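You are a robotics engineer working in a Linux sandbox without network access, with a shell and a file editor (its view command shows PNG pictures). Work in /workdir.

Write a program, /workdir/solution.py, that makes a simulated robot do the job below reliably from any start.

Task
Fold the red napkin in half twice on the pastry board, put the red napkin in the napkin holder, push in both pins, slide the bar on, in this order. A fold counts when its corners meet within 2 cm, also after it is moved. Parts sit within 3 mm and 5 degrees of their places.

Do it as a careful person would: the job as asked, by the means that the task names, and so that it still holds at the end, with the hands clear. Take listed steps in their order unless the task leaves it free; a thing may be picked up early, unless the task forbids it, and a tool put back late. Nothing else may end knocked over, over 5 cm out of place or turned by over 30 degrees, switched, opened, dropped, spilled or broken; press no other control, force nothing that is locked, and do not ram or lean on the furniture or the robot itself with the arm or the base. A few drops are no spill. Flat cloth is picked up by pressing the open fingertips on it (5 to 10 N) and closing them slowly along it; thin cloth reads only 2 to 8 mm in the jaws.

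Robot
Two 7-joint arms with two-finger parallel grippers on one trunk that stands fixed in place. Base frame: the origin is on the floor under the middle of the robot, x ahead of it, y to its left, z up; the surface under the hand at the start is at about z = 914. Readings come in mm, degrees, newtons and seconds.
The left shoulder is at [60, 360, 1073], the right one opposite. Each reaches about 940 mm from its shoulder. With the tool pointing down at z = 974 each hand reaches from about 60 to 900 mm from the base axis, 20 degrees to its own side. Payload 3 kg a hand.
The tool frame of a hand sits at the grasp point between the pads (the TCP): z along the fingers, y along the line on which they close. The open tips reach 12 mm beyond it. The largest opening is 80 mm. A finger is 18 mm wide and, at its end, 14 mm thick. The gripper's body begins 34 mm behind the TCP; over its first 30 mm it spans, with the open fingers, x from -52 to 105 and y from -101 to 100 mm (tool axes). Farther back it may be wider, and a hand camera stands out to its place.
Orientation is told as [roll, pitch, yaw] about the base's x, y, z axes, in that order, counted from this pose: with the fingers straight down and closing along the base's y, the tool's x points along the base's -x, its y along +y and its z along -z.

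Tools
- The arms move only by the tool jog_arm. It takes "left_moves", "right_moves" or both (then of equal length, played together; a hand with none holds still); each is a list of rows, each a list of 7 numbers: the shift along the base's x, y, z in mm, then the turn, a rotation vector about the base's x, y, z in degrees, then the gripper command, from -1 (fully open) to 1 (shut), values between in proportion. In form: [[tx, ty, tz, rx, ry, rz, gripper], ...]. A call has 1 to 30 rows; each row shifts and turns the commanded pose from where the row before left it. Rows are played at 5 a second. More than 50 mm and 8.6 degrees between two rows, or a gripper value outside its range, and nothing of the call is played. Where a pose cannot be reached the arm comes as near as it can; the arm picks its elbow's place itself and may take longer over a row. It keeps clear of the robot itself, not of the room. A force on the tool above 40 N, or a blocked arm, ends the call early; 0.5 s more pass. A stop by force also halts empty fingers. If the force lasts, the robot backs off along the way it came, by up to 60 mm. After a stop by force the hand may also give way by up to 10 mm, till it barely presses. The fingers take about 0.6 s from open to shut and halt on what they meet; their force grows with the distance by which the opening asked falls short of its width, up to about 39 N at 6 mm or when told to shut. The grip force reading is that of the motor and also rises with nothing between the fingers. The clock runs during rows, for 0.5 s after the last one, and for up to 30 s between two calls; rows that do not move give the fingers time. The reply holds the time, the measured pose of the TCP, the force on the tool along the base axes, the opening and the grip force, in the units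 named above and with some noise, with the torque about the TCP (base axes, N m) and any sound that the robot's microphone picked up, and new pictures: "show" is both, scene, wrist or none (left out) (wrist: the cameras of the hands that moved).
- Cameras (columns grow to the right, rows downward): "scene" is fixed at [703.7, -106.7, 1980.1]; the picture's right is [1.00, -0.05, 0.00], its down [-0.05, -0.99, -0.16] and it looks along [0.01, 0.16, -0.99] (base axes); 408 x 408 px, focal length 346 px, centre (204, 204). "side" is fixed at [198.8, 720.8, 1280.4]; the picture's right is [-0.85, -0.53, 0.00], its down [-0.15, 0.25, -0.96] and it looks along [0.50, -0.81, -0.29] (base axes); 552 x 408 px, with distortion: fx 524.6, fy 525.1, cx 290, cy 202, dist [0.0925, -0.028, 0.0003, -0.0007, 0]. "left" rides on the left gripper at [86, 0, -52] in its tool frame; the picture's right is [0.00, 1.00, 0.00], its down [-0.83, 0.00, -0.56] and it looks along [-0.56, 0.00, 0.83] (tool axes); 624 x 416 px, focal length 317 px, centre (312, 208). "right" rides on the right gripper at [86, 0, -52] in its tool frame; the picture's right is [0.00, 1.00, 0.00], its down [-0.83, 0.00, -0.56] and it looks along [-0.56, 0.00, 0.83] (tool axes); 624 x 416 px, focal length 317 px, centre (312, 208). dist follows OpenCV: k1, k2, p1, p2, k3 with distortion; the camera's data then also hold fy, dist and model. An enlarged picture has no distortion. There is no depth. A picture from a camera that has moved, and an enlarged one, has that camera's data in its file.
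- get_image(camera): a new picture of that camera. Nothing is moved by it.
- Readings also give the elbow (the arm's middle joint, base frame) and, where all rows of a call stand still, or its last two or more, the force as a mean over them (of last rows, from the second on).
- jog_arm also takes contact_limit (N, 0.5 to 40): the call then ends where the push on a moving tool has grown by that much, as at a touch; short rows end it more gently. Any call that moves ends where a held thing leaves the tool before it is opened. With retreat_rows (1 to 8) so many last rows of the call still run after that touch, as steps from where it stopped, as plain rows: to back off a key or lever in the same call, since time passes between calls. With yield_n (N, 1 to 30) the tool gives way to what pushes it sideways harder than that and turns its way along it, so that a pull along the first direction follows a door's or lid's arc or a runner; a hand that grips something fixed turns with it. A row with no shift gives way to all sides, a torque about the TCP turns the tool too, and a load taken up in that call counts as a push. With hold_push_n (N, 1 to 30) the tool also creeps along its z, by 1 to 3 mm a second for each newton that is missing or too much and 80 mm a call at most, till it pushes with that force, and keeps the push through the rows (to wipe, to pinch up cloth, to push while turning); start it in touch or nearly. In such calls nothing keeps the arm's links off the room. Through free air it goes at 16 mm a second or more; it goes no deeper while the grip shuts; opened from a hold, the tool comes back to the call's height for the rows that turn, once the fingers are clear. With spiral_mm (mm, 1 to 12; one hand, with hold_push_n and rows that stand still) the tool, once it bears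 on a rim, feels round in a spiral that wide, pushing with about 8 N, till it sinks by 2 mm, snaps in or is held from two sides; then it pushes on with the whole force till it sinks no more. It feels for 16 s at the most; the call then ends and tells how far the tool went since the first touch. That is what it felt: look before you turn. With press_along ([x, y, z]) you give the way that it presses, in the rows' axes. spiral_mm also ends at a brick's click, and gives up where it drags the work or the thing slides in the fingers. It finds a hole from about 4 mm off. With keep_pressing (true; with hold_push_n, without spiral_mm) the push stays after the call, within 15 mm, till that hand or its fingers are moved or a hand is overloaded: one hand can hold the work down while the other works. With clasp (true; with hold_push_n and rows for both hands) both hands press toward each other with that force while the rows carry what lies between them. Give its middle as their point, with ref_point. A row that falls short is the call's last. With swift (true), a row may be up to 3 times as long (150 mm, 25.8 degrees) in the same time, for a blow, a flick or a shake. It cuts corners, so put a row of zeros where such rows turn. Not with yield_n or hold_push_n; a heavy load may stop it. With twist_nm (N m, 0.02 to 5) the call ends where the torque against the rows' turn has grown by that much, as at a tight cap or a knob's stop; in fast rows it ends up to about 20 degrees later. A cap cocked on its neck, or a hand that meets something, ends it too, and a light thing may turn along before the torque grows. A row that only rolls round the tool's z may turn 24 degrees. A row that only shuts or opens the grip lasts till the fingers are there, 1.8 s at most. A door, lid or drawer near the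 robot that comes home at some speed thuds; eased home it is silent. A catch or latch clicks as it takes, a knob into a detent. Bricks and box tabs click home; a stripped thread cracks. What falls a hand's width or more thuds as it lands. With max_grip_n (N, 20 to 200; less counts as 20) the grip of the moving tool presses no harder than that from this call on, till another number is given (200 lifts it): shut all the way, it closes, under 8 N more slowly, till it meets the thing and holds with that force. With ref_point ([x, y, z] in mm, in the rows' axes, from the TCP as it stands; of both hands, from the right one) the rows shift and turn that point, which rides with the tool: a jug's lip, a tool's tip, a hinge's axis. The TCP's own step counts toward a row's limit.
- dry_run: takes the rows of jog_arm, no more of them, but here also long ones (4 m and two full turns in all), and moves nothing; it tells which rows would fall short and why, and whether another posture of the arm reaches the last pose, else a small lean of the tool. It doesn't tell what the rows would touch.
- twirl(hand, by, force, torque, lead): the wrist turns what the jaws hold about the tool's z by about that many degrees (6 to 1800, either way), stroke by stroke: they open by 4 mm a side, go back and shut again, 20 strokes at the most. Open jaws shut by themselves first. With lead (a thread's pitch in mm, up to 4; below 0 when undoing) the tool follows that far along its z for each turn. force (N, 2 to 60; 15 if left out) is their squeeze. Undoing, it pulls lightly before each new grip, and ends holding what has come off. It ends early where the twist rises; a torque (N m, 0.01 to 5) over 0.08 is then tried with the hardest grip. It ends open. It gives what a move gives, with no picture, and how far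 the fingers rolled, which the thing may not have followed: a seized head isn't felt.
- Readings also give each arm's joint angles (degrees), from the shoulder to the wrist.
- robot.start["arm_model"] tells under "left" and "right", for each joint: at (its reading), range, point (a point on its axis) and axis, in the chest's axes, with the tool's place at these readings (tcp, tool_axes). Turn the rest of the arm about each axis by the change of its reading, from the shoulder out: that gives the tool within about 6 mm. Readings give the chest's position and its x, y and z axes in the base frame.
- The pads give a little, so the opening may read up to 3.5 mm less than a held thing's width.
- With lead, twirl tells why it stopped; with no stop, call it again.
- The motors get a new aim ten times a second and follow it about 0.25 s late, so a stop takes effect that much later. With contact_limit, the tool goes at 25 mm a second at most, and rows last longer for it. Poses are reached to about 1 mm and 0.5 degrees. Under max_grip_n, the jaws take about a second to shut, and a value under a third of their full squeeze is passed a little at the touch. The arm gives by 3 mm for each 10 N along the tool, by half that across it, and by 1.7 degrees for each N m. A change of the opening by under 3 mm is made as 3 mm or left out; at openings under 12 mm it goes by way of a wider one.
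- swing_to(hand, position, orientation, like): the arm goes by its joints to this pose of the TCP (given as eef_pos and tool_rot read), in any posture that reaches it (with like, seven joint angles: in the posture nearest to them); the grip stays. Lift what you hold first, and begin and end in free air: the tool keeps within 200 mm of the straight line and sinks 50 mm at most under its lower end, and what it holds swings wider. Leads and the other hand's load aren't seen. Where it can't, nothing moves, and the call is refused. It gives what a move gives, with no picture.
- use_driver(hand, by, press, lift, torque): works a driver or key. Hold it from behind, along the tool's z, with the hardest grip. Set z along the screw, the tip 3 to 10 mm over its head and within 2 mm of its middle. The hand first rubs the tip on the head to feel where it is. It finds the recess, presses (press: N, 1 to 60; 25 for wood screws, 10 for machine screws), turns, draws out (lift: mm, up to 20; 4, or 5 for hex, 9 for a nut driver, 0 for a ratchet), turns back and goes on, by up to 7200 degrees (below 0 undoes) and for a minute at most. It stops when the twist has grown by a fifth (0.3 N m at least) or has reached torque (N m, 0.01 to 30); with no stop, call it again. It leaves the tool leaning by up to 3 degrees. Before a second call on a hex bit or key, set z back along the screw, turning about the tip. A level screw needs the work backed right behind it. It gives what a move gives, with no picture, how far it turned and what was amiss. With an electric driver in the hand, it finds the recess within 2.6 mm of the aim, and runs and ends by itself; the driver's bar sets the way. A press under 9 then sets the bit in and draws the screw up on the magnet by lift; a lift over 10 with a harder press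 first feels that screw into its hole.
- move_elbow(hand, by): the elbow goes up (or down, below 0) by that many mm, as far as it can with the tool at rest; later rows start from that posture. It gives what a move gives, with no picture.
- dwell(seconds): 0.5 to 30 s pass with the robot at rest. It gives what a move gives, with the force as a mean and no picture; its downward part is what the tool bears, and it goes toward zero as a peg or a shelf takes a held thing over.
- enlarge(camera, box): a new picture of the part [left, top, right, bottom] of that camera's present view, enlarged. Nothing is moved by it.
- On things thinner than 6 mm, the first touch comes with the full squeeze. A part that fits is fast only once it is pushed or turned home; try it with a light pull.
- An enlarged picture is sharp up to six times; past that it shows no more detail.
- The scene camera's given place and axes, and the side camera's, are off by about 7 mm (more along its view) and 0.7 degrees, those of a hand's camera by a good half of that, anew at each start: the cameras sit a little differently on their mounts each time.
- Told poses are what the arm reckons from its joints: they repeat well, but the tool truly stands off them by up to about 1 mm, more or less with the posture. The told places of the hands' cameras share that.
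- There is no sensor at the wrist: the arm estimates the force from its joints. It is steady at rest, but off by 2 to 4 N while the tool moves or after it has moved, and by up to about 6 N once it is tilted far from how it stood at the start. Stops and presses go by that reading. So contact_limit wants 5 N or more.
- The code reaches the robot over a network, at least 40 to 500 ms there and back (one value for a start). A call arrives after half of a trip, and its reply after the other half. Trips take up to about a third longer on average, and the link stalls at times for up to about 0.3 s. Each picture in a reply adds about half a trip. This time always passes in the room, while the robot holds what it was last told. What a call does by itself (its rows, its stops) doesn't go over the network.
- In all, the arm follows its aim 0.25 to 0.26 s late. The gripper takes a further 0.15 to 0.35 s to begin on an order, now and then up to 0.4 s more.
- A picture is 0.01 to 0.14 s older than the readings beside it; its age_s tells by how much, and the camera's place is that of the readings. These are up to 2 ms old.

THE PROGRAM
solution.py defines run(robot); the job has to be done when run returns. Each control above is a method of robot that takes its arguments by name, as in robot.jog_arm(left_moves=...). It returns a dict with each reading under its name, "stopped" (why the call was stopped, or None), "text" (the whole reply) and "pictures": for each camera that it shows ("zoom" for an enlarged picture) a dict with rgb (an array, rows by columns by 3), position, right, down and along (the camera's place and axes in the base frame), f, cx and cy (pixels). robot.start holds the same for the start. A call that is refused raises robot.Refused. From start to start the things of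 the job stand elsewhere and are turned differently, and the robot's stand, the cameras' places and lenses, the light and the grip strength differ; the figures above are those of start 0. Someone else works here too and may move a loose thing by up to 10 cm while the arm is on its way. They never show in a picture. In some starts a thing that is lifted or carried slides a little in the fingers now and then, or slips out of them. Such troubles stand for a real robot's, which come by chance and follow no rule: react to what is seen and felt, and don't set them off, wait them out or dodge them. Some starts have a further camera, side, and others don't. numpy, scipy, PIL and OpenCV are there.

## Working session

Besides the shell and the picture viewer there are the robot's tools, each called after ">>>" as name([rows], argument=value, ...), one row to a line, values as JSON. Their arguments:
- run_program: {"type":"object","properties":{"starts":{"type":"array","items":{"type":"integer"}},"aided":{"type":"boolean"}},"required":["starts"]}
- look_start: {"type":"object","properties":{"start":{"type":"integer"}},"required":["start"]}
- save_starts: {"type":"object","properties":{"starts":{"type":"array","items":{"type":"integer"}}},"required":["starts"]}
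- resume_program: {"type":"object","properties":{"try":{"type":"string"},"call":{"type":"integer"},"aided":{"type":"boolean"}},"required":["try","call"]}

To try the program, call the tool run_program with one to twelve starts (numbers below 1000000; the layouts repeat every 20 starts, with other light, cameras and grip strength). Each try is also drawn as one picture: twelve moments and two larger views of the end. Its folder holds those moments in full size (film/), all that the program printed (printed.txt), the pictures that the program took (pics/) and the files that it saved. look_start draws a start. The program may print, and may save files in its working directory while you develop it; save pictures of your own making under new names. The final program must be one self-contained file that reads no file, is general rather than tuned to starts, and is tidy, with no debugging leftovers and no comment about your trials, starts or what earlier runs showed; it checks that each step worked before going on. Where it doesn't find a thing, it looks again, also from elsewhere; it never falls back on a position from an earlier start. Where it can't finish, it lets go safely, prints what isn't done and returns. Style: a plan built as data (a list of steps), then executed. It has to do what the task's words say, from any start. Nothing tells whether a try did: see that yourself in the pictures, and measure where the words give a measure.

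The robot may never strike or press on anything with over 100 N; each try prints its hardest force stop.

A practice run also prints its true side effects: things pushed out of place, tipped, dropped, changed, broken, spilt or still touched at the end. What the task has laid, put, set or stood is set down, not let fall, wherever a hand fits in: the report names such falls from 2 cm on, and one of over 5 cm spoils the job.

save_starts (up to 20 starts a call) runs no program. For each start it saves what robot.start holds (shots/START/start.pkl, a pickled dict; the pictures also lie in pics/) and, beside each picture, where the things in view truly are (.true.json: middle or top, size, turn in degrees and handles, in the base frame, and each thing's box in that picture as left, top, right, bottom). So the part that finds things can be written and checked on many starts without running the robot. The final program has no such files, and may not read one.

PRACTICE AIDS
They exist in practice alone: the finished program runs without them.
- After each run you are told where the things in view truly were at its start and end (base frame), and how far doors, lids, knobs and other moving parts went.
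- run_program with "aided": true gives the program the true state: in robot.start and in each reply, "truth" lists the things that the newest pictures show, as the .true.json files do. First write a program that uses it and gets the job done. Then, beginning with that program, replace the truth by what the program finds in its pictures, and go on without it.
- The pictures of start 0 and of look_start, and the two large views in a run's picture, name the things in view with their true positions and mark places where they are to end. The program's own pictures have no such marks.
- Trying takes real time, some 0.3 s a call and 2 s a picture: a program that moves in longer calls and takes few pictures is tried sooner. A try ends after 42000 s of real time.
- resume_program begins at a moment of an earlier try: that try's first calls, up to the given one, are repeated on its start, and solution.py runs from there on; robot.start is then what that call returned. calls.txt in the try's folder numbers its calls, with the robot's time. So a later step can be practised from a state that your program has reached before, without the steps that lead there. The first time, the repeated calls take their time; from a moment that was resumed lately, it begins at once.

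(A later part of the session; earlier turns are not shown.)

```bash
cd /workdir && cat src/1_head.py src/2_arms.py
```

```text
"""Fold the napkin twice, lay it in its holder, push in the pins, slide the bar on.

Everything is found with the two hand cameras, which are first calibrated on the counter.
Neither arm reaches both the parts and the holder, so the left hand sets each part down on
the cleared board and the right hand takes it from there.
Units are mm, degrees and newtons, in the base frame.
"""
import itertools
import math
from contextlib import suppress
from functools import partial
from typing import Callable, NamedTuple, Optional

import cv2
import numpy as np
from numpy.lib.stride_tricks import sliding_window_view
from scipy.optimize import least_squares, minimize
from scipy.spatial.transform import Rotation

LEFT, RIGHT = HANDS = ("left", "right")
SIDE = {LEFT: 1, RIGHT: -1}
OTHER = {LEFT: RIGHT, RIGHT: LEFT}
X, Y, Z = np.eye(3)

# The robot.
DOWN = np.diag([-1.0, 1.0, -1.0])
SHOULDER = {h: np.array([60.0, 360.0 * SIDE[h], 1073.0]) for h in HANDS}
FLANGE, WRIST_OFFSET, WRIST_REACH = 207, 88, 703
TIP = 12                # from the TCP to the fingertips
FINGER = (18, 14)       # width and thickness of a fingertip
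STIFFNESS = 2.3         # N for each mm that a hand is told to go into a surface
EMPTY_GAP = 0.9         # shut jaws that read less hold nothing

# The things.
COUNTER = 914
NAPKIN = 296
BOARD_SIZE, BOARD_TOP = 350, COUNTER + 12
HOLDER_FLOOR, HOLDER_TOP, HOLDER_INSIDE = COUNTER + 8, COUNTER + 26, 210
BLOCK_TOP, BLOCK_DEPTH = COUNTER + 20, 16
PIN_LENGTH, PIN_RADIUS, PIN_SPACING, SOCKET_DEPTH = 56, 4, 232, 18
BAR_LENGTH, BAR_WIDTH, BAR_HEIGHT = 254, 22, 18
PIN_SHOWING = {BOARD_TOP: PIN_LENGTH, BLOCK_TOP: PIN_LENGTH - BLOCK_DEPTH,
               HOLDER_TOP: PIN_LENGTH - SOCKET_DEPTH}


class Failed(Exception):
    """A step did not work."""


class Lost(Failed):
    """A thing is nowhere to be seen, so that there is no use in trying again."""


# ---------------------------------------------------------------- geometry

def vec(*values):
    return np.array(values, float)


def norm(v):
    return float(np.linalg.norm(v))


def unit(v):
    return v / norm(v)


def at(p, z):
    return vec(p[0], p[1], z)


def heading(v):
    return math.degrees(math.atan2(v[1], v[0]))


def toward(angle):
    return vec(math.cos(math.radians(angle)), math.sin(math.radians(angle)), 0)


def wrap(angle, period):
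    return (angle + period / 2) % period - period / 2


def turn(rotvec):
    return Rotation.from_rotvec(rotvec, degrees=True).as_matrix()


def turn_between(a, b):
    return Rotation.from_matrix(b @ a.T).as_rotvec(degrees=True)


def tool(yaw, lean=0.0, azimuth=None):
    """Axes of a hand that points down, yawed, with its fingers then leant toward an azimuth."""
    azimuth = yaw if azimuth is None else azimuth
    return turn(lean * toward(azimuth - 90)) @ turn(yaw * Z) @ DOWN


def in_reach(hand, p, axes):
    z = axes[:, 2]
    d = p - FLANGE * z - SHOULDER[hand]
    return math.hypot(d @ z, norm(d - (d @ z) * z) - WRIST_OFFSET) < WRIST_REACH


def least_lean(hand, *stops):
    """The smallest lean with which a hand reaches every (point, yaw, azimuth)."""
    for lean in range(41):
        if all(in_reach(hand, p, tool(yaw, lean, azimuth)) for p, yaw, azimuth in stops):
            return lean
    raise Failed(f"the {hand} hand does not reach that far")


def tip_drop(axes, gap):
    """How far the lowest corner of the fingertips lies below the TCP."""
    return float(np.abs(axes[2]) @ [FINGER[0] / 2, gap / 2 + FINGER[1], TIP])


class Rect(NamedTuple):
    """A level rectangle: u runs along its length and w across it, to the left of u."""
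    centre: np.ndarray
    yaw: float
    length: float = 0.0
    width: float = 0.0

    @property
    def u(self):
        return toward(self.yaw)

    @property
    def w(self):
        return toward(self.yaw + 90)

    def point(self, along, across=0.0, up=0.0):
        return self.centre + self.u * along + self.w * across + Z * up

    def corner(self, end, side):
        return self.point(end * self.length / 2, side * self.width / 2)

    def corners(self):
        return np.array([self.corner(end, side) for end in (-1, 1) for side in (-1, 1)])

    def margin(self, p):
        """How far points lie inside the nearest edge."""
        d = p - self.centre
        return np.minimum(self.length / 2 - np.abs(d @ self.u), self.width / 2 - np.abs(d @ self.w))


def bounding_rect(points, yaw=0.0):
    """The rectangle of least diagonal round the points, with u within 45 degrees of yaw."""
    hull = points[cv2.convexHull(np.float32(points[:, :2]), returnPoints=False).ravel()]
    yaw = min(yaw + np.arange(-45, 45, 0.1), key=lambda a: norm(np.ptp(hull @ turn(a * Z), axis=0)))
    axes = turn(yaw * Z)
    low, high = (points @ axes).min(0), (points @ axes).max(0)
    return Rect(axes @ (low + high) / 2, yaw, *(high - low)[:2])


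# ---------------------------------------------------------------- motion

class Arms:
    """Moves the hands to absolute poses, keeping track of what they were last told."""

    def __init__(self, robot):
        self.robot = robot
        self.reply = robot.start
        self.aim = {h: self.pose(h) for h in HANDS}
        self.opening = dict.fromkeys(HANDS, 80)

    def pos(self, hand):
        return vec(*self.reply[hand + "_eef_pos"])

    def pose(self, hand):
        angles = self.reply[hand + "_tool_rot"]
        return self.pos(hand), Rotation.from_euler("xyz", angles, degrees=True).as_matrix() @ DOWN

    def gap(self, hand):
        return self.reply[hand + "_finger_gap"]

    def load(self, hand):
        return self.reply[hand + "_contact_force"][2]

    def holds(self, hand):
        return self.opening[hand] == 0 and self.gap(hand) > EMPTY_GAP

    def play(self, paths, open_to=None, **options):
        """Play equally long lists of poses. Tells whether the hands got to their end.

        With open_to, the jaws open evenly on the way.
        """
        count = len(next(iter(paths.values())))
        grips = {h: 1 - np.linspace(self.opening[h], open_to or self.opening[h], count + 1)[1:] / 40
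                 for h in paths}
        self.opening.update({h: open_to or self.opening[h] for h in paths})
        for first in range(0, count, 30):
            moves = {}
            for hand, path in paths.items():
                poses = [self.aim[hand]] + path[first:first + 30]
                moves[hand + "_moves"] = [
                    np.r_[q - p, turn_between(a, b), grip].tolist()
                    for (p, a), (q, b), grip in zip(poses, poses[1:], grips[hand][first:])]
                self.aim[hand] = poses[-1]
            self.reply = self.robot.jog_arm(**moves, **options)
            astray = any(norm(self.aim[h][0] - self.pos(h)) > 22 for h in paths)
            if self.reply["stopped"] or "out of reach" in self.reply["text"] or astray:
                self.aim.update({h: self.pose(h) for h in paths})
                return False
        return True

    def attempt(self, goals, step=40.0, turn_step=8.2, **options):
        """Take each hand through (waypoints..., end axes or None) in straight lines."""
        routes = {h: [self.aim[h][0], *goal[:-1]] for h, goal in goals.items()}
        turns = {h: np.zeros(3) if goal[-1] is None else turn_between(self.aim[h][1], goal[-1])
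                 for h, goal in goals.items()}
        legs = np.max([np.linalg.norm(np.diff(r, axis=0), axis=1) for r in routes.values()], 0)
        legs += 1e-3
        rows = max(legs.sum() / step, max(norm(t) for t in turns.values()) / turn_step)
        counts = np.ceil(rows * legs / legs.sum()).astype(int)
        paths = {}
        for hand, route in routes.items():
            points = [a + (b - a) * k / n for a, b, n in zip(route, route[1:], counts)
                      for k in range(1, n + 1)]
            paths[hand] = [(p, turn(turns[hand] * k / len(points)) @ self.aim[hand][1])
                           for k, p in enumerate(points, 1)]
        return self.play(paths, **options)

    def move(self, goals, step=40.0, **options):
        if not self.attempt(goals, step, **options):
            raise Failed(self.reply["stopped"] or "a hand fell short of its goal")

    def settle(self, hands):
        """In free air, take out what is left between the aim and the measured pose."""
        for _ in range(3):
            paths = {h: [self.aim[h]] for h in hands
                     if norm((self.aim[h][0] - self.pos(h)) * vec(1, 1, 0.5)) > 0.7
                     or norm(turn_between(self.aim[h][1], self.pose(h)[1])) > 0.35}
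            if not paths:
                return
            self.aim.update({h: self.pose(h) for h in paths})
            self.play(paths)

    def shift(self, offsets, step=40.0):
        self.move({h: (self.aim[h][0] + d, None) for h, d in offsets.items()}, step)

    def jaws(self, hands, opening, rows=1):
        self.opening.update(dict.fromkeys(hands, opening))
        self.play({h: [self.aim[h]] * rows for h in hands})

    def press(self, forces, surface, spots=None):
        """Lower the fingertips on a surface till each hand pushes with its force.

        Gives for each hand the commanded height at which it would just touch.
        """
        spots = spots or {h: self.aim[h][0] for h in forces}
        level = {h: surface + tip_drop(self.aim[h][1], self.opening[h]) for h in forces}
        self.move({h: (at(spots[h], level[h] + 22), at(spots[h], level[h] + 5), None)
                   for h in forces}, step=25)
        free = {h: self.load(h) for h in forces}
        down = {h: 5 + forces[h] / STIFFNESS for h in forces}
        for _ in range(6):
            self.shift({h: -Z * d for h, d in down.items()}, step=4)
            push = {h: self.load(h) - free[h] for h in forces}
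            down = {h: float(np.clip((forces[h] - push[h]) / STIFFNESS, -2.5, 2.5))
                    for h in forces if not -1.5 < push[h] - forces[h] < 2}
            if not down:
                return {h: self.aim[h][0][2] + push[h] / STIFFNESS for h in forces}
        raise Failed("the fingertips do not settle on the surface")

    def feel_in(self, hand):
        """Feel round in a small spiral till the held part drops into place."""
        self.play({hand: [self.aim[hand]] * 2}, hold_push_n=12, spiral_mm=4)
        self.aim[hand] = self.pose(hand)
```

```bash
cd /workdir && cat src/5_parts.py src/6_plan.py
```

```text
# ---------------------------------------------------------------- the pins and the bar

CARRY = COUNTER + 34    # the height at which a part's underside clears what lies on the counter
OVER_PINS = HOLDER_TOP + PIN_SHOWING[HOLDER_TOP] + 10
PIN_HOLD = 45           # from a pin's foot to the TCP
PIN_SAG = 22            # how far a pin can slide down and still be held
BAR_HOLD = 15           # from the bar's underside to the TCP
BAR_MEAN = (BAR_WIDTH + BAR_HEIGHT) / 2     # a bar that reads narrower lies on its side
SEARCH_SPOTS = [(700, 350), (620, 450), (790, 430), (600, 290), (790, 250), (690, 530),
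                (680, 120), (680, -80), (660, -260), (660, -420), (830, 60), (830, -200)]


def relay(job):
    """A spot on the board that both hands reach."""
    return job.board.point(70 - BOARD_SIZE / 2)


def socket(job, end):
    return at(job.holder.point(end * PIN_SPACING / 2), HOLDER_TOP)


def ground(job, p):
    """About how high a thing lies at a point."""
    if job.holder.margin(p) > -20:
        return (HOLDER_FLOOR + HOLDER_TOP) / 2
    return BOARD_TOP if job.board.margin(p) > 0 else COUNTER


def search(job, height, finder):
    """Hold the nearer hand over one spot after another till finder(job, hand) gives something."""
    spots = SEARCH_SPOTS
    if job.last_seen is not None:
        look_at_board(job)
        spots = [job.last_seen, *sorted(spots, key=lambda spot: norm(spot - job.last_seen[:2]))]
    for z, spot in itertools.product((height, height - 35), spots):
        hand, p = LEFT if spot[1] > 0 else RIGHT, at(spot, z)
        job.arms.opening[hand] = 80
        with suppress(Failed):
            job.arms.move({hand: (p, reaching(hand, p + 40 * X, -90 * SIDE[hand])),
                           OTHER[hand]: aside(OTHER[hand])})
            return hand, finder(job, hand)
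    raise Lost("the part is nowhere to be seen")


def nearest(points, p, within, name):
    best = min(points, key=lambda q: norm((q - p)[:2]), default=None)
    if best is None or norm((best - p)[:2]) > within:
        raise Failed(f"{name} is not where it should be")
    return best


def exact_socket(view, guess):
    return nearest(find_rings([view], Rect(guess, 0, 40, 40), 0.2), guess, 8, "the socket")


def lower(job, hand, z, limit=7, step=2):
    """Go down toward a height till something is met. Gives the height that is reached."""
    arms = job.arms
    arms.attempt({hand: (at(arms.aim[hand][0], z), None)}, step, contact_limit=limit)
    return arms.pos(hand)[2]


def check_width(job, hand, width):
    if abs(job.arms.gap(hand) - width) > 3.5:
        raise Failed(f"the part is not in the {hand} hand")


def take(job, hand, width, z):
    """Shut the fingers on a part and lift it."""
    job.arms.jaws([hand], 0)
    check_width(job, hand, width)
    job.arms.move({hand: (at(job.arms.aim[hand][0], z), None)}, step=12)


def let_go(job, hand, rise):
    job.arms.jaws([hand], max(32, job.arms.gap(hand) + 10))
    job.arms.shift({hand: rise * Z}, step=20)


def set_on_board(job, hand, yaw=-90):
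    """Set the held part down at the relay spot, by feel."""
    arms, spot, width = job.arms, relay(job), job.arms.gap(hand)
    arms.move({hand: (at(spot, arms.aim[hand][0][2]), tool(job.board.yaw + yaw * SIDE[hand]))}, 30)
    check_width(job, hand, width)
    lower(job, hand, COUNTER + TIP - 4, limit=8)
    job.last_seen = spot
    let_go(job, hand, 45)


def grip_pin(job, hand, foot):
    """Home in on an upright pin, take it by its top and lift it clear."""
    arms, top = job.arms, foot[2] + PIN_SHOWING[foot[2]]
    arms.opening[hand] = 32
    for _ in range(4):
        arms.move({hand: (at(foot, top + 32), tool(-90 * SIDE[hand]))})
        guess, foot = foot, nearest(upright_pins(job.view(hand), foot[2]), foot, 150, "the pin")
        if norm(foot - guess) < 8:
            break
    arms.move({hand: (at(foot, top + 17), None)}, step=20)
    arms.settle([hand])
    z = top - PIN_LENGTH + PIN_HOLD
    if lower(job, hand, z, limit=10, step=5) > z + 4:
        raise Failed("the fingers do not get round the pin")
    take(job, hand, 2 * PIN_RADIUS, BLOCK_TOP + PIN_SAG + PIN_HOLD)


def look_for_pin(job, hand):
    """A pin that is not yet in the holder. Seen from above, an upright one has no length.

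    It takes two views, since in a single one a lying pin can pass for an upright one.
    """
    views = []
    for by in (-35, 70):
        job.arms.shift({hand: by * X})
        views.append(job.view(hand))
    feet = [p for ground in (BOARD_TOP, BLOCK_TOP)
            for p, q in itertools.product(*[upright_pins(view, ground) for view in views])
            if norm(p - q) < 7 and (job.board.margin(p) > 0) == (ground == BOARD_TOP)
            and min(norm(p - socket(job, end)) for end in (-1, 1)) > 20]
    if feet:
        return Rect(min(feet, key=lambda p: norm(p - relay(job))), 0)
    return lying_pin(*views)


def reach_down(job, hand, spot, axes, opening):
    """Bring the open fingertips down beside a lying pin. Tells whether they got low enough."""
    arms, drop = job.arms, tip_drop(axes, opening)
    arms.opening[hand] = opening
    arms.move({hand: (spot + 75 * Z, axes)})
    arms.move({hand: (spot + (drop + 26) * Z, None)}, step=20)
    arms.settle([hand])
    tips = lower(job, hand, spot[2] + drop - 12) - drop
    arms.move({hand: (arms.pos(hand) + 0.7 * Z, None)})
    return tips < spot[2] + 2


def bring_lying_pin(job, hand, pin):
    """Take a lying pin to the board, by its sides or its ends, as things beside it allow."""
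    grips = [(pin.point(along), 0, 2 * PIN_RADIUS) for along in (0, 18, -18)]
    grips += [(pin.point(0, beside), -90, PIN_LENGTH) for beside in (0, 7, -7)]
    for spot, by, width in grips:
        yaw = wrap(pin.yaw + by + 90, 180) - 90 * SIDE[hand]
        if reach_down(job, hand, spot, reaching(hand, spot, yaw), width + 12):
            take(job, hand, width, CARRY + TIP)
            return set_on_board(job, hand, by)
    raise Failed("the fingers do not get down to the pin")


def stand_up_pin(job, hand, pin):
    """Take a lying pin by one end and swing the hand till the pin stands near the board's edge."""
    arms, side, lean = job.arms, SIDE[hand], 12
    yaw = wrap(pin.yaw + 110 * side, 180) - 110 * side
    if not reach_down(job, hand, pin.centre - 22 * toward(yaw), tool(yaw, lean), 28):
        raise Failed("the fingers do not get down to the pin")
    take(job, hand, 2 * PIN_RADIUS, BOARD_TOP + 30)
    spot = job.board.point(25 - BOARD_SIZE / 2, 40 * side)
    arms.move({hand: (spot + 30 * Z, tool(180, lean))})
    arms.move({hand: (spot + 58 * Z, tool(180, lean - 45))})
    arms.move({hand: (spot + 62 * Z, tool(180, lean - 90))})
    arms.settle([hand])
    lower(job, hand, BOARD_TOP + 38, limit=6, step=1)
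    arms.jaws([hand], 32)
    job.last_seen = spot
    arms.move({hand: (spot + vec(-25, 0, 56), spot + vec(-25, 0, 120), None)}, step=15)
    arms.move({hand: (spot + 130 * Z, tool(180))})
    arms.move({hand: (spot + 130 * Z, tool(-90 * side))})


def fetch_pin(job):
    """Stand a pin on the board, out of the block or from wherever it has fallen."""
    for _ in range(5):
        hand, pin = search(job, 1080, look_for_pin)
        job.last_seen = pin.centre
        handy = job.board.margin(pin.centre) > 25 and norm(pin.centre - relay(job)) < 65
        if not pin.length:
            if not handy:
                grip_pin(job, hand, pin.centre)
                set_on_board(job, hand)
            return
        (stand_up_pin if handy else bring_lying_pin)(job, hand, pin)
    raise Failed("the pin does not stay upright")


def insert_pin(job, end):
    """The right hand takes the pin from the board and feeds it into a socket."""
    arms, rim, goal = job.arms, HOLDER_TOP + PIN_HOLD, socket(job, end)
    arms.move({LEFT: aside(LEFT), RIGHT: (at(relay(job) - 100 * Y, 1040), tool(90))})
    grip_pin(job, RIGHT, at(job.last_seen, BOARD_TOP))
    for _ in range(3):
        arms.move({RIGHT: (at(goal, rim + 28), None)}, step=30)
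        view, guess = job.view(RIGHT), goal
        rings = find_rings([view], Rect(guess, 0, 240, 240), 1.0)
        goal = exact_socket(view, nearest(rings, guess, 112, "the socket"))
        if norm(goal - guess) < 8:
            break
    arms.move({RIGHT: (at(goal, rim + PIN_SAG), None)}, step=15)
    arms.settle([RIGHT])
    check_width(job, RIGHT, 2 * PIN_RADIUS)
    if lower(job, RIGHT, rim - SOCKET_DEPTH + 2) > rim - 5:
        arms.feel_in(RIGHT)
    if arms.pos(RIGHT)[2] > rim - 1.2:
        raise Failed("the pin does not enter its socket")
    let_go(job, RIGHT, 45)


def pin_stands(job, end):
    """Whether a pin stands in the near (-1) or the far socket."""
    feet = upright_pins(look_for_holder(job), HOLDER_TOP)
    return any(norm(foot - socket(job, end)) < 10 for foot in feet)


def push_pin_home(job, end):
    """Press on the pin's head with shut fingers; their height tells whether it is home."""
    arms, head = job.arms, socket(job, end) + PIN_SHOWING[HOLDER_TOP] * Z
    arms.opening[RIGHT] = 0
    arms.move({RIGHT: (head + (TIP + 20) * Z, tool(90))})
    proud = lower(job, RIGHT, head[2] + TIP - 12, limit=26, step=3) - TIP - head[2]
    arms.shift({RIGHT: 40 * Z})
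    if not -5 < proud < 2:
        raise Failed(f"the pin's head is {proud:.0f} mm from its place")


def reach_round_bar(job, hand, bar, yaw, places=(0,)):
    """Lower the open fingers at the first place along the bar where they fit. Gives the place."""
    arms, z = job.arms, bar.centre[2] + BAR_HOLD
    arms.opening[hand] = 32
    for along in places:
        arms.move({hand: (bar.point(along, 0, 60), tool(yaw))})
        arms.move({hand: (bar.point(along, 0, 38), None)})
        arms.settle([hand])
        if lower(job, hand, z, limit=10, step=5) < z + 5:
            return along
        arms.move({hand: (bar.point(along, 0, 60), None)})
    raise Failed("the fingers do not get round the bar")


def look_for_bar(job, hand):
    """The bar, if it is in view, as a second look from close by shows it."""
    bar = find_bar(job.view(hand), partial(ground, job))
    for _ in range(3):
        across = wrap(bar.yaw + 90 + 45 * SIDE[hand], 180) - 45 * SIDE[hand]
        p = bar.centre - 30 * toward(across) + 125 * Z
        job.arms.move({hand: (p, reaching(hand, p, across))})
        guess, bar = bar, find_bar(job.view(hand), partial(ground, job), bar.centre)
        if norm(bar.centre - guess.centre) < 15:
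            return bar
    raise Failed("the bar is not where it seemed to be")


def tip_bar_over(job, hand):
    """Tilt a bar that lies on its side at the relay spot, then nudge it over in a loose grip."""
    arms, board = job.arms, job.board
    edge = relay(job) - BAR_HEIGHT / 2 * board.u
    hold = BAR_HEIGHT / 2 * board.u + (BAR_WIDTH + 3) * Z
    arms.move({hand: (edge + hold, None)}, step=12)
    arms.jaws([hand], 0)
    check_width(job, hand, BAR_HEIGHT)
    tilts = [turn(-angle * board.w) for angle in (14, 28)]
    arms.move({hand: (*[edge + tilt @ hold for tilt in tilts], tilts[-1] @ arms.aim[hand][1])})
    arms.opening[hand] = BAR_HEIGHT
    arms.attempt({hand: (arms.aim[hand][0] - 24 * board.u, None)}, step=2, open_to=28)
    arms.shift({hand: 30 * Z - 25 * board.u}, step=6)


def fetch_bar(job):
    """Lay the bar across the board, with its middle at the relay spot and its holes upright."""
    for _ in range(4):
        hand, bar = search(job, 1120, look_for_bar)
        yaw = wrap(bar.yaw + 60 * SIDE[hand], 180) - 60 * SIDE[hand]
        place = reach_round_bar(job, hand, bar, yaw, (0, 25, -25, 45, -45))
        by_the_pins = job.holder.margin(bar.centre) > -60
        take(job, hand, BAR_MEAN, BAR_HOLD + (OVER_PINS if by_the_pins else CARRY))
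        flat = job.arms.gap(hand) > BAR_MEAN
        set_on_board(job, hand)
        if not flat:
            tip_bar_over(job, hand)
        elif place == 0:
            return
    raise Failed("the bar stays on its side")


def grip_bar(job):
    """The right hand takes the bar by its very middle, while the left one watches its end."""
    arms, spot = job.arms, relay(job)
    arms.opening.update({LEFT: 80, RIGHT: 32})
    arms.move({LEFT: (spot + vec(0, 215, 150), tool(-90)),
               RIGHT: (at(spot - 120 * Y, 1040), tool(50))})
    arms.move({RIGHT: (spot + vec(-35, 0, BAR_HEIGHT + 68), tool(0))})
    before = job.view(LEFT)
    bar = bar_on_board(job.view(RIGHT), spot)
    reach_round_bar(job, RIGHT, bar, wrap(bar.yaw - 90, 180) + 90)
    if same_end(before, job.view(LEFT), bar) < 0.6:
        raise Failed("the bar has been moved")
    take(job, RIGHT, BAR_WIDTH, BAR_HOLD + CARRY)


def slide_bar_on(job):
    """Lower the bar over both pins, with a small circling as it meets their heads.

    Bar and pins are each seen a quarter turn before the hand's pose at them, so that what is
    left of the camera's error cancels. The pins' known spacing gives the scale.
    """
    arms, home, above = job.arms, HOLDER_TOP + BAR_HOLD, OVER_PINS + BAR_HOLD
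    way = [(190, arms.aim[RIGHT][0][2]), (140, above), (-40, above)]
    arms.move({RIGHT: (*[at(job.holder.point(0, y), z) for y, z in way],
                       tool(job.holder.yaw + 90))}, step=30)
    view = job.view(RIGHT)
    job.holder = find_holder([view])
    near, far = [exact_socket(view, socket(job, end)) for end in (-1, 1)]
    middle = view.eye + ((near + far) / 2 - view.eye) * PIN_SPACING / norm(far - near)
    arms.move({RIGHT: (at(middle, above - 2), tool(heading(far - near) + 180))})
    arms.settle([RIGHT])
    check_width(job, RIGHT, BAR_WIDTH)
    heads = home + PIN_SHOWING[HOLDER_TOP]
    circling = [at(middle + 2.5 * toward(45 * k), heads - 1 - k / 3) for k in range(16)]
    arms.move({RIGHT: (at(middle, heads - 1), *circling, at(middle, heads - 6), None)}, step=4)
    if lower(job, RIGHT, home - 4, limit=9) > home + 4:
        arms.feel_in(RIGHT)
    if arms.pos(RIGHT)[2] > home + 8:
        raise Failed("the bar does not slide down the pins")
    let_go(job, RIGHT, 60)


def bar_is_on(job):
    job.arms.opening[RIGHT] = 80
    job.arms.move({RIGHT: (at(job.holder.point(0, -30), 1095), tool(90)), LEFT: aside(LEFT)})
    view = job.view(RIGHT)
    face = Rect(at(job.holder.centre, HOLDER_TOP + BAR_HEIGHT), job.holder.yaw, BAR_LENGTH,
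                BAR_WIDTH)
    return bar_likeness(view, face) > 2


def stand_clear(job):
    job.arms.opening.update(dict.fromkeys(HANDS, 80))
    job.arms.move({h: aside(h) for h in HANDS})


# ---------------------------------------------------------------- the plan

class Step(NamedTuple):
    """Actions to run in turn, and again if one fails or the goal is not seen to be reached."""
    name: str
    actions: list
    goal: Optional[Callable] = None
    tries: int = 3


PLAN = [
    Step("calibrate the hand cameras", [calibrate]),
    Step("fold the napkin in half", [fold_once], partial(measures, length=0.5, width=1)),
    Step("fold the napkin in half again", [fold_again], partial(measures, length=0.5, width=0.5)),
    Step("put the napkin in the holder", [survey, look_for_holder, carry_napkin]),
    Step("centre the napkin in the holder", [centre_napkin], centred_in_holder),
    Step("put in the far pin", [fetch_pin, partial(insert_pin, end=1)],
         partial(pin_stands, end=1), tries=12),
    Step("push the far pin home", [look_for_holder, partial(push_pin_home, end=1)]),
    Step("put in the near pin", [fetch_pin, partial(insert_pin, end=-1)],
         partial(pin_stands, end=-1), tries=12),
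    Step("push the near pin home", [look_for_holder, partial(push_pin_home, end=-1)]),
    Step("slide the bar on", [fetch_bar, grip_bar, slide_bar_on], bar_is_on, tries=12),
    Step("take the hands away", [stand_clear]),
]


def back_off(job):
    """Set down whatever is held, let go and raise the hands."""
    arms = job.arms
    for hand in HANDS:
        if arms.opening[hand] == 0:
            job.last_seen = arms.pos(hand)
        if arms.holds(hand) and arms.gap(hand) > 6.5:
            with suppress(Failed):
                arms.move({hand: (at(arms.pos(hand), OVER_PINS + 65), None)}, step=10)
                set_on_board(job, hand)
            job.last_seen = arms.pos(hand)
        if arms.holds(hand):
            lower(job, hand, COUNTER + TIP, step=4)
        arms.jaws([hand], min(80, arms.gap(hand) + 30))
        arms.attempt({hand: (at(arms.pos(hand), max(arms.pos(hand)[2], 1040)), None)})


def carry_out(job, step):
    """Tells whether the step's goal was reached."""
    job.last_seen = None
    for job.attempt in range(step.tries + 1):
        try:
            if step.goal and step.goal(job):
                return True
            if job.attempt < step.tries:
                for action in step.actions:
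                    action(job)
                if not step.goal:
                    return True
        except (Failed, job.robot.Refused) as trouble:
            print(f"{step.name}: {trouble}")
            back_off(job)
            if isinstance(trouble, Lost):
                break
    return False


def run(robot):
    job = Job(robot)
    for number, step in enumerate(PLAN):
        if not carry_out(job, step):
            print("Not done:", "; ".join(left.name for left in PLAN[number:]))
            return
    print("Done.")
```

```bash
cd /workdir && cat src/3_vision.py
```

```text
# ---------------------------------------------------------------- pictures

def tones(rgb):
    """Redness, yellowness and lightness of each pixel, as logarithms."""
    r, g, b = np.log(cv2.GaussianBlur(rgb.astype(np.float32), (0, 0), 0.8) + 4).transpose(2, 0, 1)
    return np.dstack([r - g, g - b, r])


class View:
    """A hand camera's picture, with the camera's place corrected for its mount."""

    def __init__(self, picture, pose, gap, mount=np.zeros(6), stone=np.zeros(3)):
        self.f = vec(picture["f"], picture.get("fy", picture["f"]))
        self.middle = vec(picture["cx"], picture["cy"]) - 0.5
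        self.rgb = np.ascontiguousarray(picture["rgb"])
        if "dist" in picture:
            lens = np.vstack([np.c_[np.diag(self.f), self.middle], Z])
            self.rgb = cv2.undistort(self.rgb, lens, vec(*picture["dist"]))
        self.told = (vec(*picture["position"]),
                     np.array([picture[k] for k in ("right", "down", "along")], float).T)
        self.set_mount(mount)
        self.tones = (tones(self.rgb) - stone).astype(np.float32)
        self.clear = np.ones(self.rgb.shape[:2], np.uint8)
        finger = [(-3, 14), (16, 14), (-3, -12), (5, -40), (36, -40)]
        for side in (-1, 1):
            body = np.array([(x, side * (gap / 2 + y), z) for y, z in finger for x in (-11, 11)])
            shape = self.pixel(pose[0] + body @ pose[1].T).astype(np.int32)
            cv2.fillConvexPoly(self.clear, cv2.convexHull(shape), 0)

    def set_mount(self, mount):
        eye, axes = self.told
        self.eye, self.axes = eye + axes @ mount[:3], axes @ turn(mount[3:])

    def pixel(self, points):
        d = (points - self.eye) @ self.axes
        return self.middle + self.f * d[..., :2] / np.maximum(d[..., 2:], 1)

    def point(self, pixels, z):
        d = (pixels - self.middle) / self.f @ self.axes[:, :2].T + self.axes[:, 2]
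        return self.eye + d * (z - self.eye[2]) / d[..., 2:]

    def sample(self, points):
        """The tones at a grid of points, and which of them the camera sees."""
        u, v = self.pixel(points).astype(np.float32).transpose(2, 0, 1)
        return (cv2.remap(self.tones, u, v, cv2.INTER_LINEAR, borderMode=cv2.BORDER_REPLICATE),
                cv2.remap(self.clear, u, v, cv2.INTER_NEAREST) > 0)


class Map:
    """A level rectangle as seen from straight above, each spot taken from the nearest view."""

    def __init__(self, views, area, cell=1.0):
        self.cell = cell
        along, across = np.meshgrid(np.arange(-area.length / 2, area.length / 2, cell),
                                    np.arange(-area.width / 2, area.width / 2, cell))
        self.points = area.point(along[..., None], across[..., None])
        merged = np.zeros(self.points.shape, np.float32)
        nearest = np.full(along.shape, np.inf)
        for view in views:
            colour, seen = view.sample(self.points)
            distance = np.where(seen, np.linalg.norm(self.points - view.eye, axis=2), np.inf)
            merged = np.where((distance < nearest)[..., None], colour, merged)
            nearest = np.minimum(distance, nearest)
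        self.seen = np.isfinite(nearest)
        self.tones = merged
        self.red, self.yellow, self.light = cv2.split(merged)


def morph(mask, operation, size):
    disc = cv2.getStructuringElement(cv2.MORPH_ELLIPSE, (size, size))
    return cv2.morphologyEx(mask.astype(np.uint8), operation, disc) > 0


def patches(mask, least):
    """The connected parts of a mask with at least so many cells, largest first."""
    _, labels, stats, _ = cv2.connectedComponentsWithStats(mask.astype(np.uint8))
    sizes = stats[1:, cv2.CC_STAT_AREA]
    return [labels == k + 1 for k in np.argsort(-sizes)[:20] if sizes[k] >= least]


def peaks(score, least, count, apart=9):
    """Rows and columns of the highest local maxima."""
    top = (score >= cv2.dilate(score, np.ones((apart, apart)))) & (score > least)
    cells = np.argwhere(top)[np.argsort(-score[top])[:count]]
    return cells[:, 0], cells[:, 1]


def worktop(z):
    """The stretch of counter that the arms can work on."""
    return Rect(vec(765, 0, z), 0, 510, 1300)


def stone_tone(view):
    """The commonest light tone in a view of the counter; all colours are judged against it."""
    top = Map([view], worktop(COUNTER), 4)
    found = top.tones[top.seen]
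    found = found[found[:, 2] > np.percentile(found[:, 2], 90) - 0.9]
    counts, red, yellow = np.histogram2d(found[:, 0], found[:, 1], np.arange(-0.8, 1.4, 0.02))
    i, j = np.unravel_index(cv2.GaussianBlur(counts, (0, 0), 1.5).argmax(), counts.shape)
    return np.median(found[np.linalg.norm(found[:, :2] - (red[i], yellow[j]), axis=1) < 0.12], 0)


def matching_pixels(a, b):
    """Pairs of pixels at which two views show the same speck on the counter."""
    half, search = 14, 16
    maps = [Map([view], worktop(COUNTER + 4)) for view in (a, b)]
    detail = [cv2.GaussianBlur(m.light - m.red, (0, 0), 1.2)
              - cv2.GaussianBlur(m.light - m.red, (0, 0), 7) for m in maps]
    both = cv2.erode((maps[0].seen & maps[1].seen).astype(np.uint8), np.ones((41, 41)))
    wide = half + search
    both = np.pad(both[wide:-wide, wide:-wide], wide)
    specks = cv2.goodFeaturesToTrack(detail[0], 250, 0.002, 14, mask=both, blockSize=9)
    pairs = []
    for x, y in [] if specks is None else specks[:, 0].astype(int):
        score = cv2.matchTemplate(detail[1][y - wide:y + wide + 1, x - wide:x + wide + 1],
                                  detail[0][y - half:y + half + 1, x - half:x + half + 1],
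                                  cv2.TM_CCOEFF_NORMED)
        j, i = np.unravel_index(score.argmax(), score.shape)
        if score[j, i] > 0.8 and 0 < i < 2 * search and 0 < j < 2 * search:
            fine = [(p - r) / (2 * (p - 2 * q + r) - 1e-9)
                    for p, q, r in (score[j, i - 1:i + 2], score[j - 1:j + 2, i])]
            spot = maps[0].points[y, x]
            pairs.append([a.pixel(spot), b.pixel(spot + at(vec(i, j) - search + fine, 0))])
    return np.reshape(pairs, (-1, 2, 2))


def triangulate(a, in_a, b, in_b):
    """Where two views' rays through pairs of pixels pass closest, and by how much they miss."""
    low, high = [(a.point(in_a, z) - b.point(in_b, z))[:, :2] for z in (COUNTER, COUNTER + 1)]
    rate = high - low
    height = -(low * rate).sum(1, keepdims=True) / ((rate * rate).sum(1, keepdims=True) + 5e-4)
    return a.point(in_a, COUNTER + height), low + rate * height


def fit_mount(views):
    """The shift and turn of a camera on its mount that make its views agree."""
    pairs = [(a, b, matching_pixels(a, b)) for a, b in itertools.combinations(views, 2)]
    if sum(len(pixels) for _, _, pixels in pairs) < 40:
        raise Failed("the hand camera's views have too little in common")

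    def misfit(mount):
        for view in views:
            view.set_mount(mount)
        errors = [0.3 * mount / vec(4, 4, 4, 0.4, 0.4, 0.4)]
        for a, b, pixels in pairs:
            points, miss = triangulate(a, pixels[:, 0], b, pixels[:, 1])
            errors += [miss.ravel(), 0.2 * np.tanh((points[:, 2] - COUNTER) / 3)]
        return np.concatenate(errors)

    return least_squares(misfit, np.zeros(6), loss="soft_l1", f_scale=0.4).x


# ---------------------------------------------------------------- finding things

def yellowish(top):
    """Wood and brass, as against cloth, steel and stone. Shade makes everything yellower."""
    return top.yellow > np.clip(0.14 - 0.14 * top.light, 0.07, 0.27)


def red_checks(top):
    return morph(top.seen & (top.red - top.yellow > 0.45), cv2.MORPH_OPEN, 5)


def dyed_cloth(top):
    """The napkin's red and pink stripes, where they are lit well enough to tell from stone."""
    dyed = (top.red - 1.3 * top.yellow > 0.13) & (top.yellow < 0.07) & (top.light > -1.3)
    return morph(dyed & top.seen, cv2.MORPH_OPEN, 5) | red_checks(top)


def find_board(views):
    top = Map(views, worktop(BOARD_TOP))
    wood = top.seen & yellowish(top) & (top.yellow - top.red > 0.02) & (top.light > -0.9)
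    wood = morph(wood, cv2.MORPH_OPEN, 7)
    for part in patches(morph(wood | dyed_cloth(top), cv2.MORPH_CLOSE, 5), 30000):
        bulk = wood & part & morph(morph(part, cv2.MORPH_CLOSE, 31), cv2.MORPH_OPEN, 25)
        if bulk.any():
            board = bounding_rect(top.points[bulk])
            if max(abs(board.length - BOARD_SIZE), abs(board.width - BOARD_SIZE)) < 16:
                return Rect(board.centre, board.yaw, BOARD_SIZE, BOARD_SIZE)
    raise Failed("the pastry board is not in full view")


def napkin_outline(views, board):
    """Points on the napkin's visible edge, as it lies on the board."""
    top = Map(views, Rect(board.point(0, 0, 2), board.yaw, BOARD_SIZE + 220, BOARD_SIZE + 220))
    checks = red_checks(top)
    plain = (top.seen & ~yellowish(top) & (board.margin(top.points) > 6)
             & (cv2.distanceTransform(np.uint8(~checks), cv2.DIST_L2, 3) < 50))
    cloth = morph(morph(dyed_cloth(top) | plain, cv2.MORPH_CLOSE, 3), cv2.MORPH_OPEN, 3)
    parts = [part for part in patches(cloth, 2000) if np.count_nonzero(part & checks) > 400]
    if not parts:
        raise Failed("the napkin is not in view")
    contours, _ = cv2.findContours(np.uint8(parts[0]), cv2.RETR_EXTERNAL, cv2.CHAIN_APPROX_NONE)
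    x, y = max(contours, key=len)[:, 0].T
    visible = morph(top.seen, cv2.MORPH_ERODE, 5)[y, x]
    if not visible.any():
        raise Failed("the napkin's edge is not in view")
    return top.points[y[visible], x[visible]]


def napkin_rect(outline, yaw):
    """The rectangle along whose sides most of an outline runs."""
    box = bounding_rect(outline, yaw)

    def rect(p):
        return Rect(box.point(p[0], p[1]), box.yaw + p[2], box.length + p[3], box.width + p[4])

    return rect(least_squares(lambda p: np.r_[rect(p).margin(outline), 0.1 * p], np.zeros(5),
                              loss="cauchy", f_scale=3).x)


def find_checks(views, near, yaw):
    """The field of red checks on the folded napkin. Its centre is their centre of area."""
    top = Map(views, Rect(near, yaw, 440, 440))
    checks = morph(red_checks(top), cv2.MORPH_OPEN, 7)
    fields = patches(morph(checks, cv2.MORPH_DILATE, 37), 10000)
    if not fields:
        raise Failed("the napkin is not in view")
    points = top.points[checks & fields[0]]
    return bounding_rect(points, yaw)._replace(centre=points.mean(0))


def agreement(earlier, later, area, shift=0.0):
    """How alike the napkin's pattern is in earlier views and, shifted, in a later one."""
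    maps = Map(earlier, area, 2), Map([later], area._replace(centre=area.centre + shift), 2)
    both = maps[0].seen & maps[1].seen
    return float(np.corrcoef([(m.red - m.yellow)[both] for m in maps])[0, 1])


def ring_kernel(cell, *bands):
    """A filter that adds up weighted means over (inner radius, outer radius, weight) bands."""
    n = math.ceil(max(band[1] for band in bands) / cell) + 1
    radius = np.hypot(*np.mgrid[-n:n + 1, -n:n + 1])
    kernel = np.zeros(radius.shape)
    for inner, outer, weight in bands:
        band = np.clip(np.minimum(radius - inner / cell, outer / cell - radius) + 0.5, 0, 1)
        kernel += weight * band / band.sum()
    return kernel


def find_rings(views, area, cell):
    """Middles of the brass rings in an area, the clearest first."""
    top = Map(views, area, cell)
    brass = np.clip((top.yellow - top.red - 0.05) / 0.3, 0, 1) * top.seen
    score = cv2.filter2D(brass, -1, ring_kernel(cell, (5, 8, 1), (8, 11, -1)))
    score = cv2.GaussianBlur(score, (0, 0), 0.7 / cell)
    return top.points[peaks(score, 0.25, 12, round(24 / cell))]


def find_holder(views, area=worktop(HOLDER_TOP), cell=1.0):
    """The holder's floor, with u along the line through its two sockets."""
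    for a, b in itertools.combinations(find_rings(views, area, cell), 2):
        if abs(norm(a - b) - PIN_SPACING) < 7:
            holder = Rect(at((a + b) / 2, HOLDER_FLOOR), wrap(heading(b - a), 180),
                          HOLDER_INSIDE, HOLDER_INSIDE)
            walls = [Map(views, Rect(p, holder.yaw, 10, 180), 2) for p in (a, b)]
            redness = [np.median(wall.red[wall.seen]) for wall in walls]
            if min(redness) > -0.05 and max(redness) > 0.12:    # glare may bleach one wall
                return holder
    raise Failed("the napkin holder's sockets are not in view")


def brass_streaks(view):
    """The pixels of each patch of brass in a view."""
    red, yellow, light = cv2.split(view.tones)
    brass = (yellow - 0.5 * red > 0.42) & (light > -1.9) & (view.clear > 0)
    brass = morph(morph(brass, cv2.MORPH_CLOSE, 5), cv2.MORPH_OPEN, 3)
    return [np.argwhere(part)[:, ::-1].astype(float) for part in patches(brass, 60)]


def fit_silhouette(view, corners, count, contrast):
    """Fit a convex body to a picture. Gives its parameters and the mean contrast along its edge.

    corners(parameters) are the body's points; contrast compares the tones inside and outside.
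    """
    image = cv2.GaussianBlur(view.tones, (0, 0), 0.8)

    def misfit(parameters):
        hull = cv2.convexHull(view.pixel(corners(parameters)).astype(np.float32))[:, 0]
        sides = np.roll(hull, -1, 0) - hull
        lengths = np.linalg.norm(sides, axis=1) + 1e-6
        ends = np.cumsum(lengths)
        way = (np.arange(400) + 0.5) / 400 * ends[-1]
        k = np.searchsorted(ends, way)
        edge = hull[k] + sides[k] * (1 - (ends[k] - way) / lengths[k])[:, None]
        out = sides[k][:, ::-1] * [1, -1] / lengths[k][:, None]
        u, v = np.float32([edge - 2 * out, edge + 2 * out]).transpose(2, 0, 1)
        seen = cv2.remap(view.clear, u, v, cv2.INTER_NEAREST).all(0)
        return -float(np.mean(contrast(*cv2.remap(image, u, v, cv2.INTER_LINEAR)) * seen))

    simplex = np.vstack([np.zeros(count), np.eye(count)])
    best = minimize(misfit, simplex[0], method="Nelder-Mead",
                    options=dict(initial_simplex=simplex, xatol=0.03, fatol=1e-4))
    return best.x, -best.fun


def brass_contrast(inside, outside):
    return np.tanh((inside - outside) @ vec(-0.5, 1, 0) / 0.4)


def any_contrast(inside, outside):
    return np.tanh(np.linalg.norm((inside - outside) * vec(1.5, 1.5, 1), axis=-1) / 0.4)


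def upright_pins(view, ground):
    """Feet of the pins that stand on the board, in the block or in the holder."""
    height = PIN_SHOWING[ground]
    rim = np.array([toward(a) for a in range(0, 360, 20)])
    body = np.vstack([rim * PIN_RADIUS, rim * PIN_RADIUS + Z * (height - 1),
                      rim * (PIN_RADIUS - 1) + Z * height])
    feet = []
    for pixels in brass_streaks(view):
        low, high = view.point(pixels, ground), view.point(pixels, ground + height)
        away = unit(at(low.mean(0) - view.eye, 0))
        by_foot = ((low - view.eye) @ away).min() + PIN_RADIUS
        by_head = ((high - view.eye) @ away).max() - PIN_RADIUS
        guess = at(view.eye + away * by_head, ground)
        if abs(by_foot - by_head) < 10 and worktop(ground).margin(guess) > 0:
            p, contrast = fit_silhouette(view, lambda p: guess + at(p, 0) + body, 2, brass_contrast)
            if contrast > 0.3:
                feet.append(guess + at(p, 0))
    return feet


def streak_ends(pixels):
    middle = pixels.mean(0)
    spread, axes = np.linalg.eigh(np.cov(pixels.T))
    return middle + np.outer([-1, 1], axes[:, 1] * math.sqrt(3 * spread[1]))


def lying_pin(a, b):
    """The axis of a pin that lies on its side, from two views."""
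    for in_a, in_b in itertools.product(*[map(streak_ends, brass_streaks(v)) for v in (a, b)]):
        for order in (1, -1):
            (p, q), miss = triangulate(a, in_a, b, in_b[::order])
            pin = Rect((p + q) / 2, wrap(heading(q - p), 180), PIN_LENGTH, 2 * PIN_RADIUS)
            if (np.abs(miss).max() < 4 and abs(norm((q - p)[:2]) - PIN_LENGTH) < 8
                    and abs(q[2] - p[2]) < 28 and COUNTER - 5 < pin.centre[2] < HOLDER_TOP + 10):
                return pin
    raise Failed("no pin lies in view")


def bar_likeness(view, face):
    """How well a level rectangle passes for the bar's top: grey, smooth and sharply edged."""
    top = Map([view], face._replace(length=face.length + 15, width=face.width + 13))
    red, yellow, _ = np.median(top.tones[11:-10, 30:-30], (0, 1))
    if top.seen.mean() < 0.85 or red > 0.12 or yellow > 0.2:
        return 0.0
    across = np.linalg.norm(cv2.blur(top.tones[2:] - top.tones[:-2], (21, 1)), axis=2)[:, 15:-15]
    sides = np.percentile(across, 20, axis=1)
    ends = steps_along(top.tones[9:-8])
    edges = [sides[2:10].max(), sides[-10:-2].max(), ends[2:11].max(), ends[-11:-2].max()]
    marks = ends[30:-30].max() / 3 + np.median(across[12:-12], 1).max()
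    return float(np.prod(np.minimum(edges, 0.3)) ** 0.25 / (marks + 0.01))


def steps_along(strip):
    """How much a strip's tones change at each place along it."""
    profile = strip.mean(0)
    return np.linalg.norm(profile[2:] - profile[:-2], axis=1)


def faces_by_holes(top):
    """Places for the bar's top that have a dark spot at each hole, and how dark these are."""
    darkness = cv2.filter2D(top.light, -1, ring_kernel(1, (0, 4.5, -1), (6, 9, 1)))
    darkness *= morph(top.seen, cv2.MORPH_ERODE, 11) & (cv2.blur(top.red, (15, 15)) < 0.2)
    cells = peaks(darkness, 0.2, 50)
    holes = zip(top.points[cells], np.clip(darkness[cells] / 0.6, 0.5, 1))
    for (a, dark_a), (b, dark_b) in itertools.combinations(holes, 2):
        scale = norm(a - b) / PIN_SPACING
        if abs(scale - 1) < 0.04:
            face = Rect((a + b) / 2, wrap(heading(b - a), 180), BAR_LENGTH * scale, BAR_WIDTH)
            yield face, math.sqrt(dark_a * dark_b)


def faces_by_edges(view, top):
    """Places for the bar's top beside long straight edges; on its side it shows no holes."""
    grey = np.uint8(np.clip(160 + 100 * (top.light - 2 * top.yellow), 0, 255))
    lines = cv2.createLineSegmentDetector().detect(grey)[0]
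    for line in [] if lines is None else lines.reshape(-1, 2, 2):
        a, b = [top.points[0, 0] + at(cell, 0) for cell in line]
        edge = Rect((a + b) / 2, wrap(heading(b - a), 180), norm(b - a))
        for side in (-10, 10) if edge.length > 70 else ():
            strip = Rect(edge.point(0, side), edge.yaw, 2 * BAR_LENGTH, 12)
            spans = sliding_window_view(steps_along(Map([view], strip).tones), BAR_LENGTH + 9)
            ends = np.minimum(spans[:, :9].max(1), spans[:, -9:].max(1))
            along = np.argmax(ends / (spans[:, 25:-25].max(1) + 0.01)) + 5 - BAR_LENGTH / 2
            yield Rect(strip.point(along), strip.yaw, BAR_LENGTH, 20), 0.5


def find_bar(view, ground, expected=None):
    """The bar's underside. ground(point) tells the height of what it would lie on there."""
    best, bar = 1.45, None
    for level in (COUNTER, BOARD_TOP, HOLDER_TOP):
        top = Map([view], worktop(level + BAR_HEIGHT))
        for face, weight in [*faces_by_holes(top), *faces_by_edges(view, top)]:
            middle = view.eye + (face.centre - view.eye) * BAR_LENGTH / face.length - BAR_HEIGHT * Z
            if abs(middle[2] - ground(middle)) < 11:
                as_expected = expected is not None and norm(middle - expected) < 15
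                score = bar_likeness(view, face) * weight * (1.5 if as_expected else 1)
                if score > best:
                    best, bar = score, Rect(middle, face.yaw, BAR_LENGTH, BAR_WIDTH)
    if bar is None:
        raise Failed("the bar is not in view")
    return bar


def bar_on_board(view, expected):
    """The exact place of the bar, from the outline of its top against the wood."""
    rough = find_bar(view, lambda p: BOARD_TOP, expected)
    ends = [view.point(view.pixel(rough.point(end * BAR_LENGTH / 2, 0, BAR_HEIGHT)),
                       BOARD_TOP + BAR_HEIGHT) for end in (-1, 1)]

    def face(p):
        return Rect(np.mean(ends, 0) + at(p, 0), rough.yaw + p[2] / 2,
                    norm(ends[1] - ends[0]) + 2 * p[3], BAR_WIDTH)

    p, _ = fit_silhouette(view, lambda p: face(p).corners(), 4, any_contrast)
    return face(p)._replace(centre=at(face(p).centre, BOARD_TOP))


def same_end(before, after, bar):
    """How alike two views show the hole and the edge at the bar's left end."""
    end = max((bar.point(end * BAR_LENGTH / 2, 0, BAR_HEIGHT) for end in (-1, 1)), key=Y.dot)
    strip = Rect(end, bar.yaw, 80, 12)
    return float(np.corrcoef([steps_along(Map([v], strip).tones) for v in (before, after)])[0, 1])
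```

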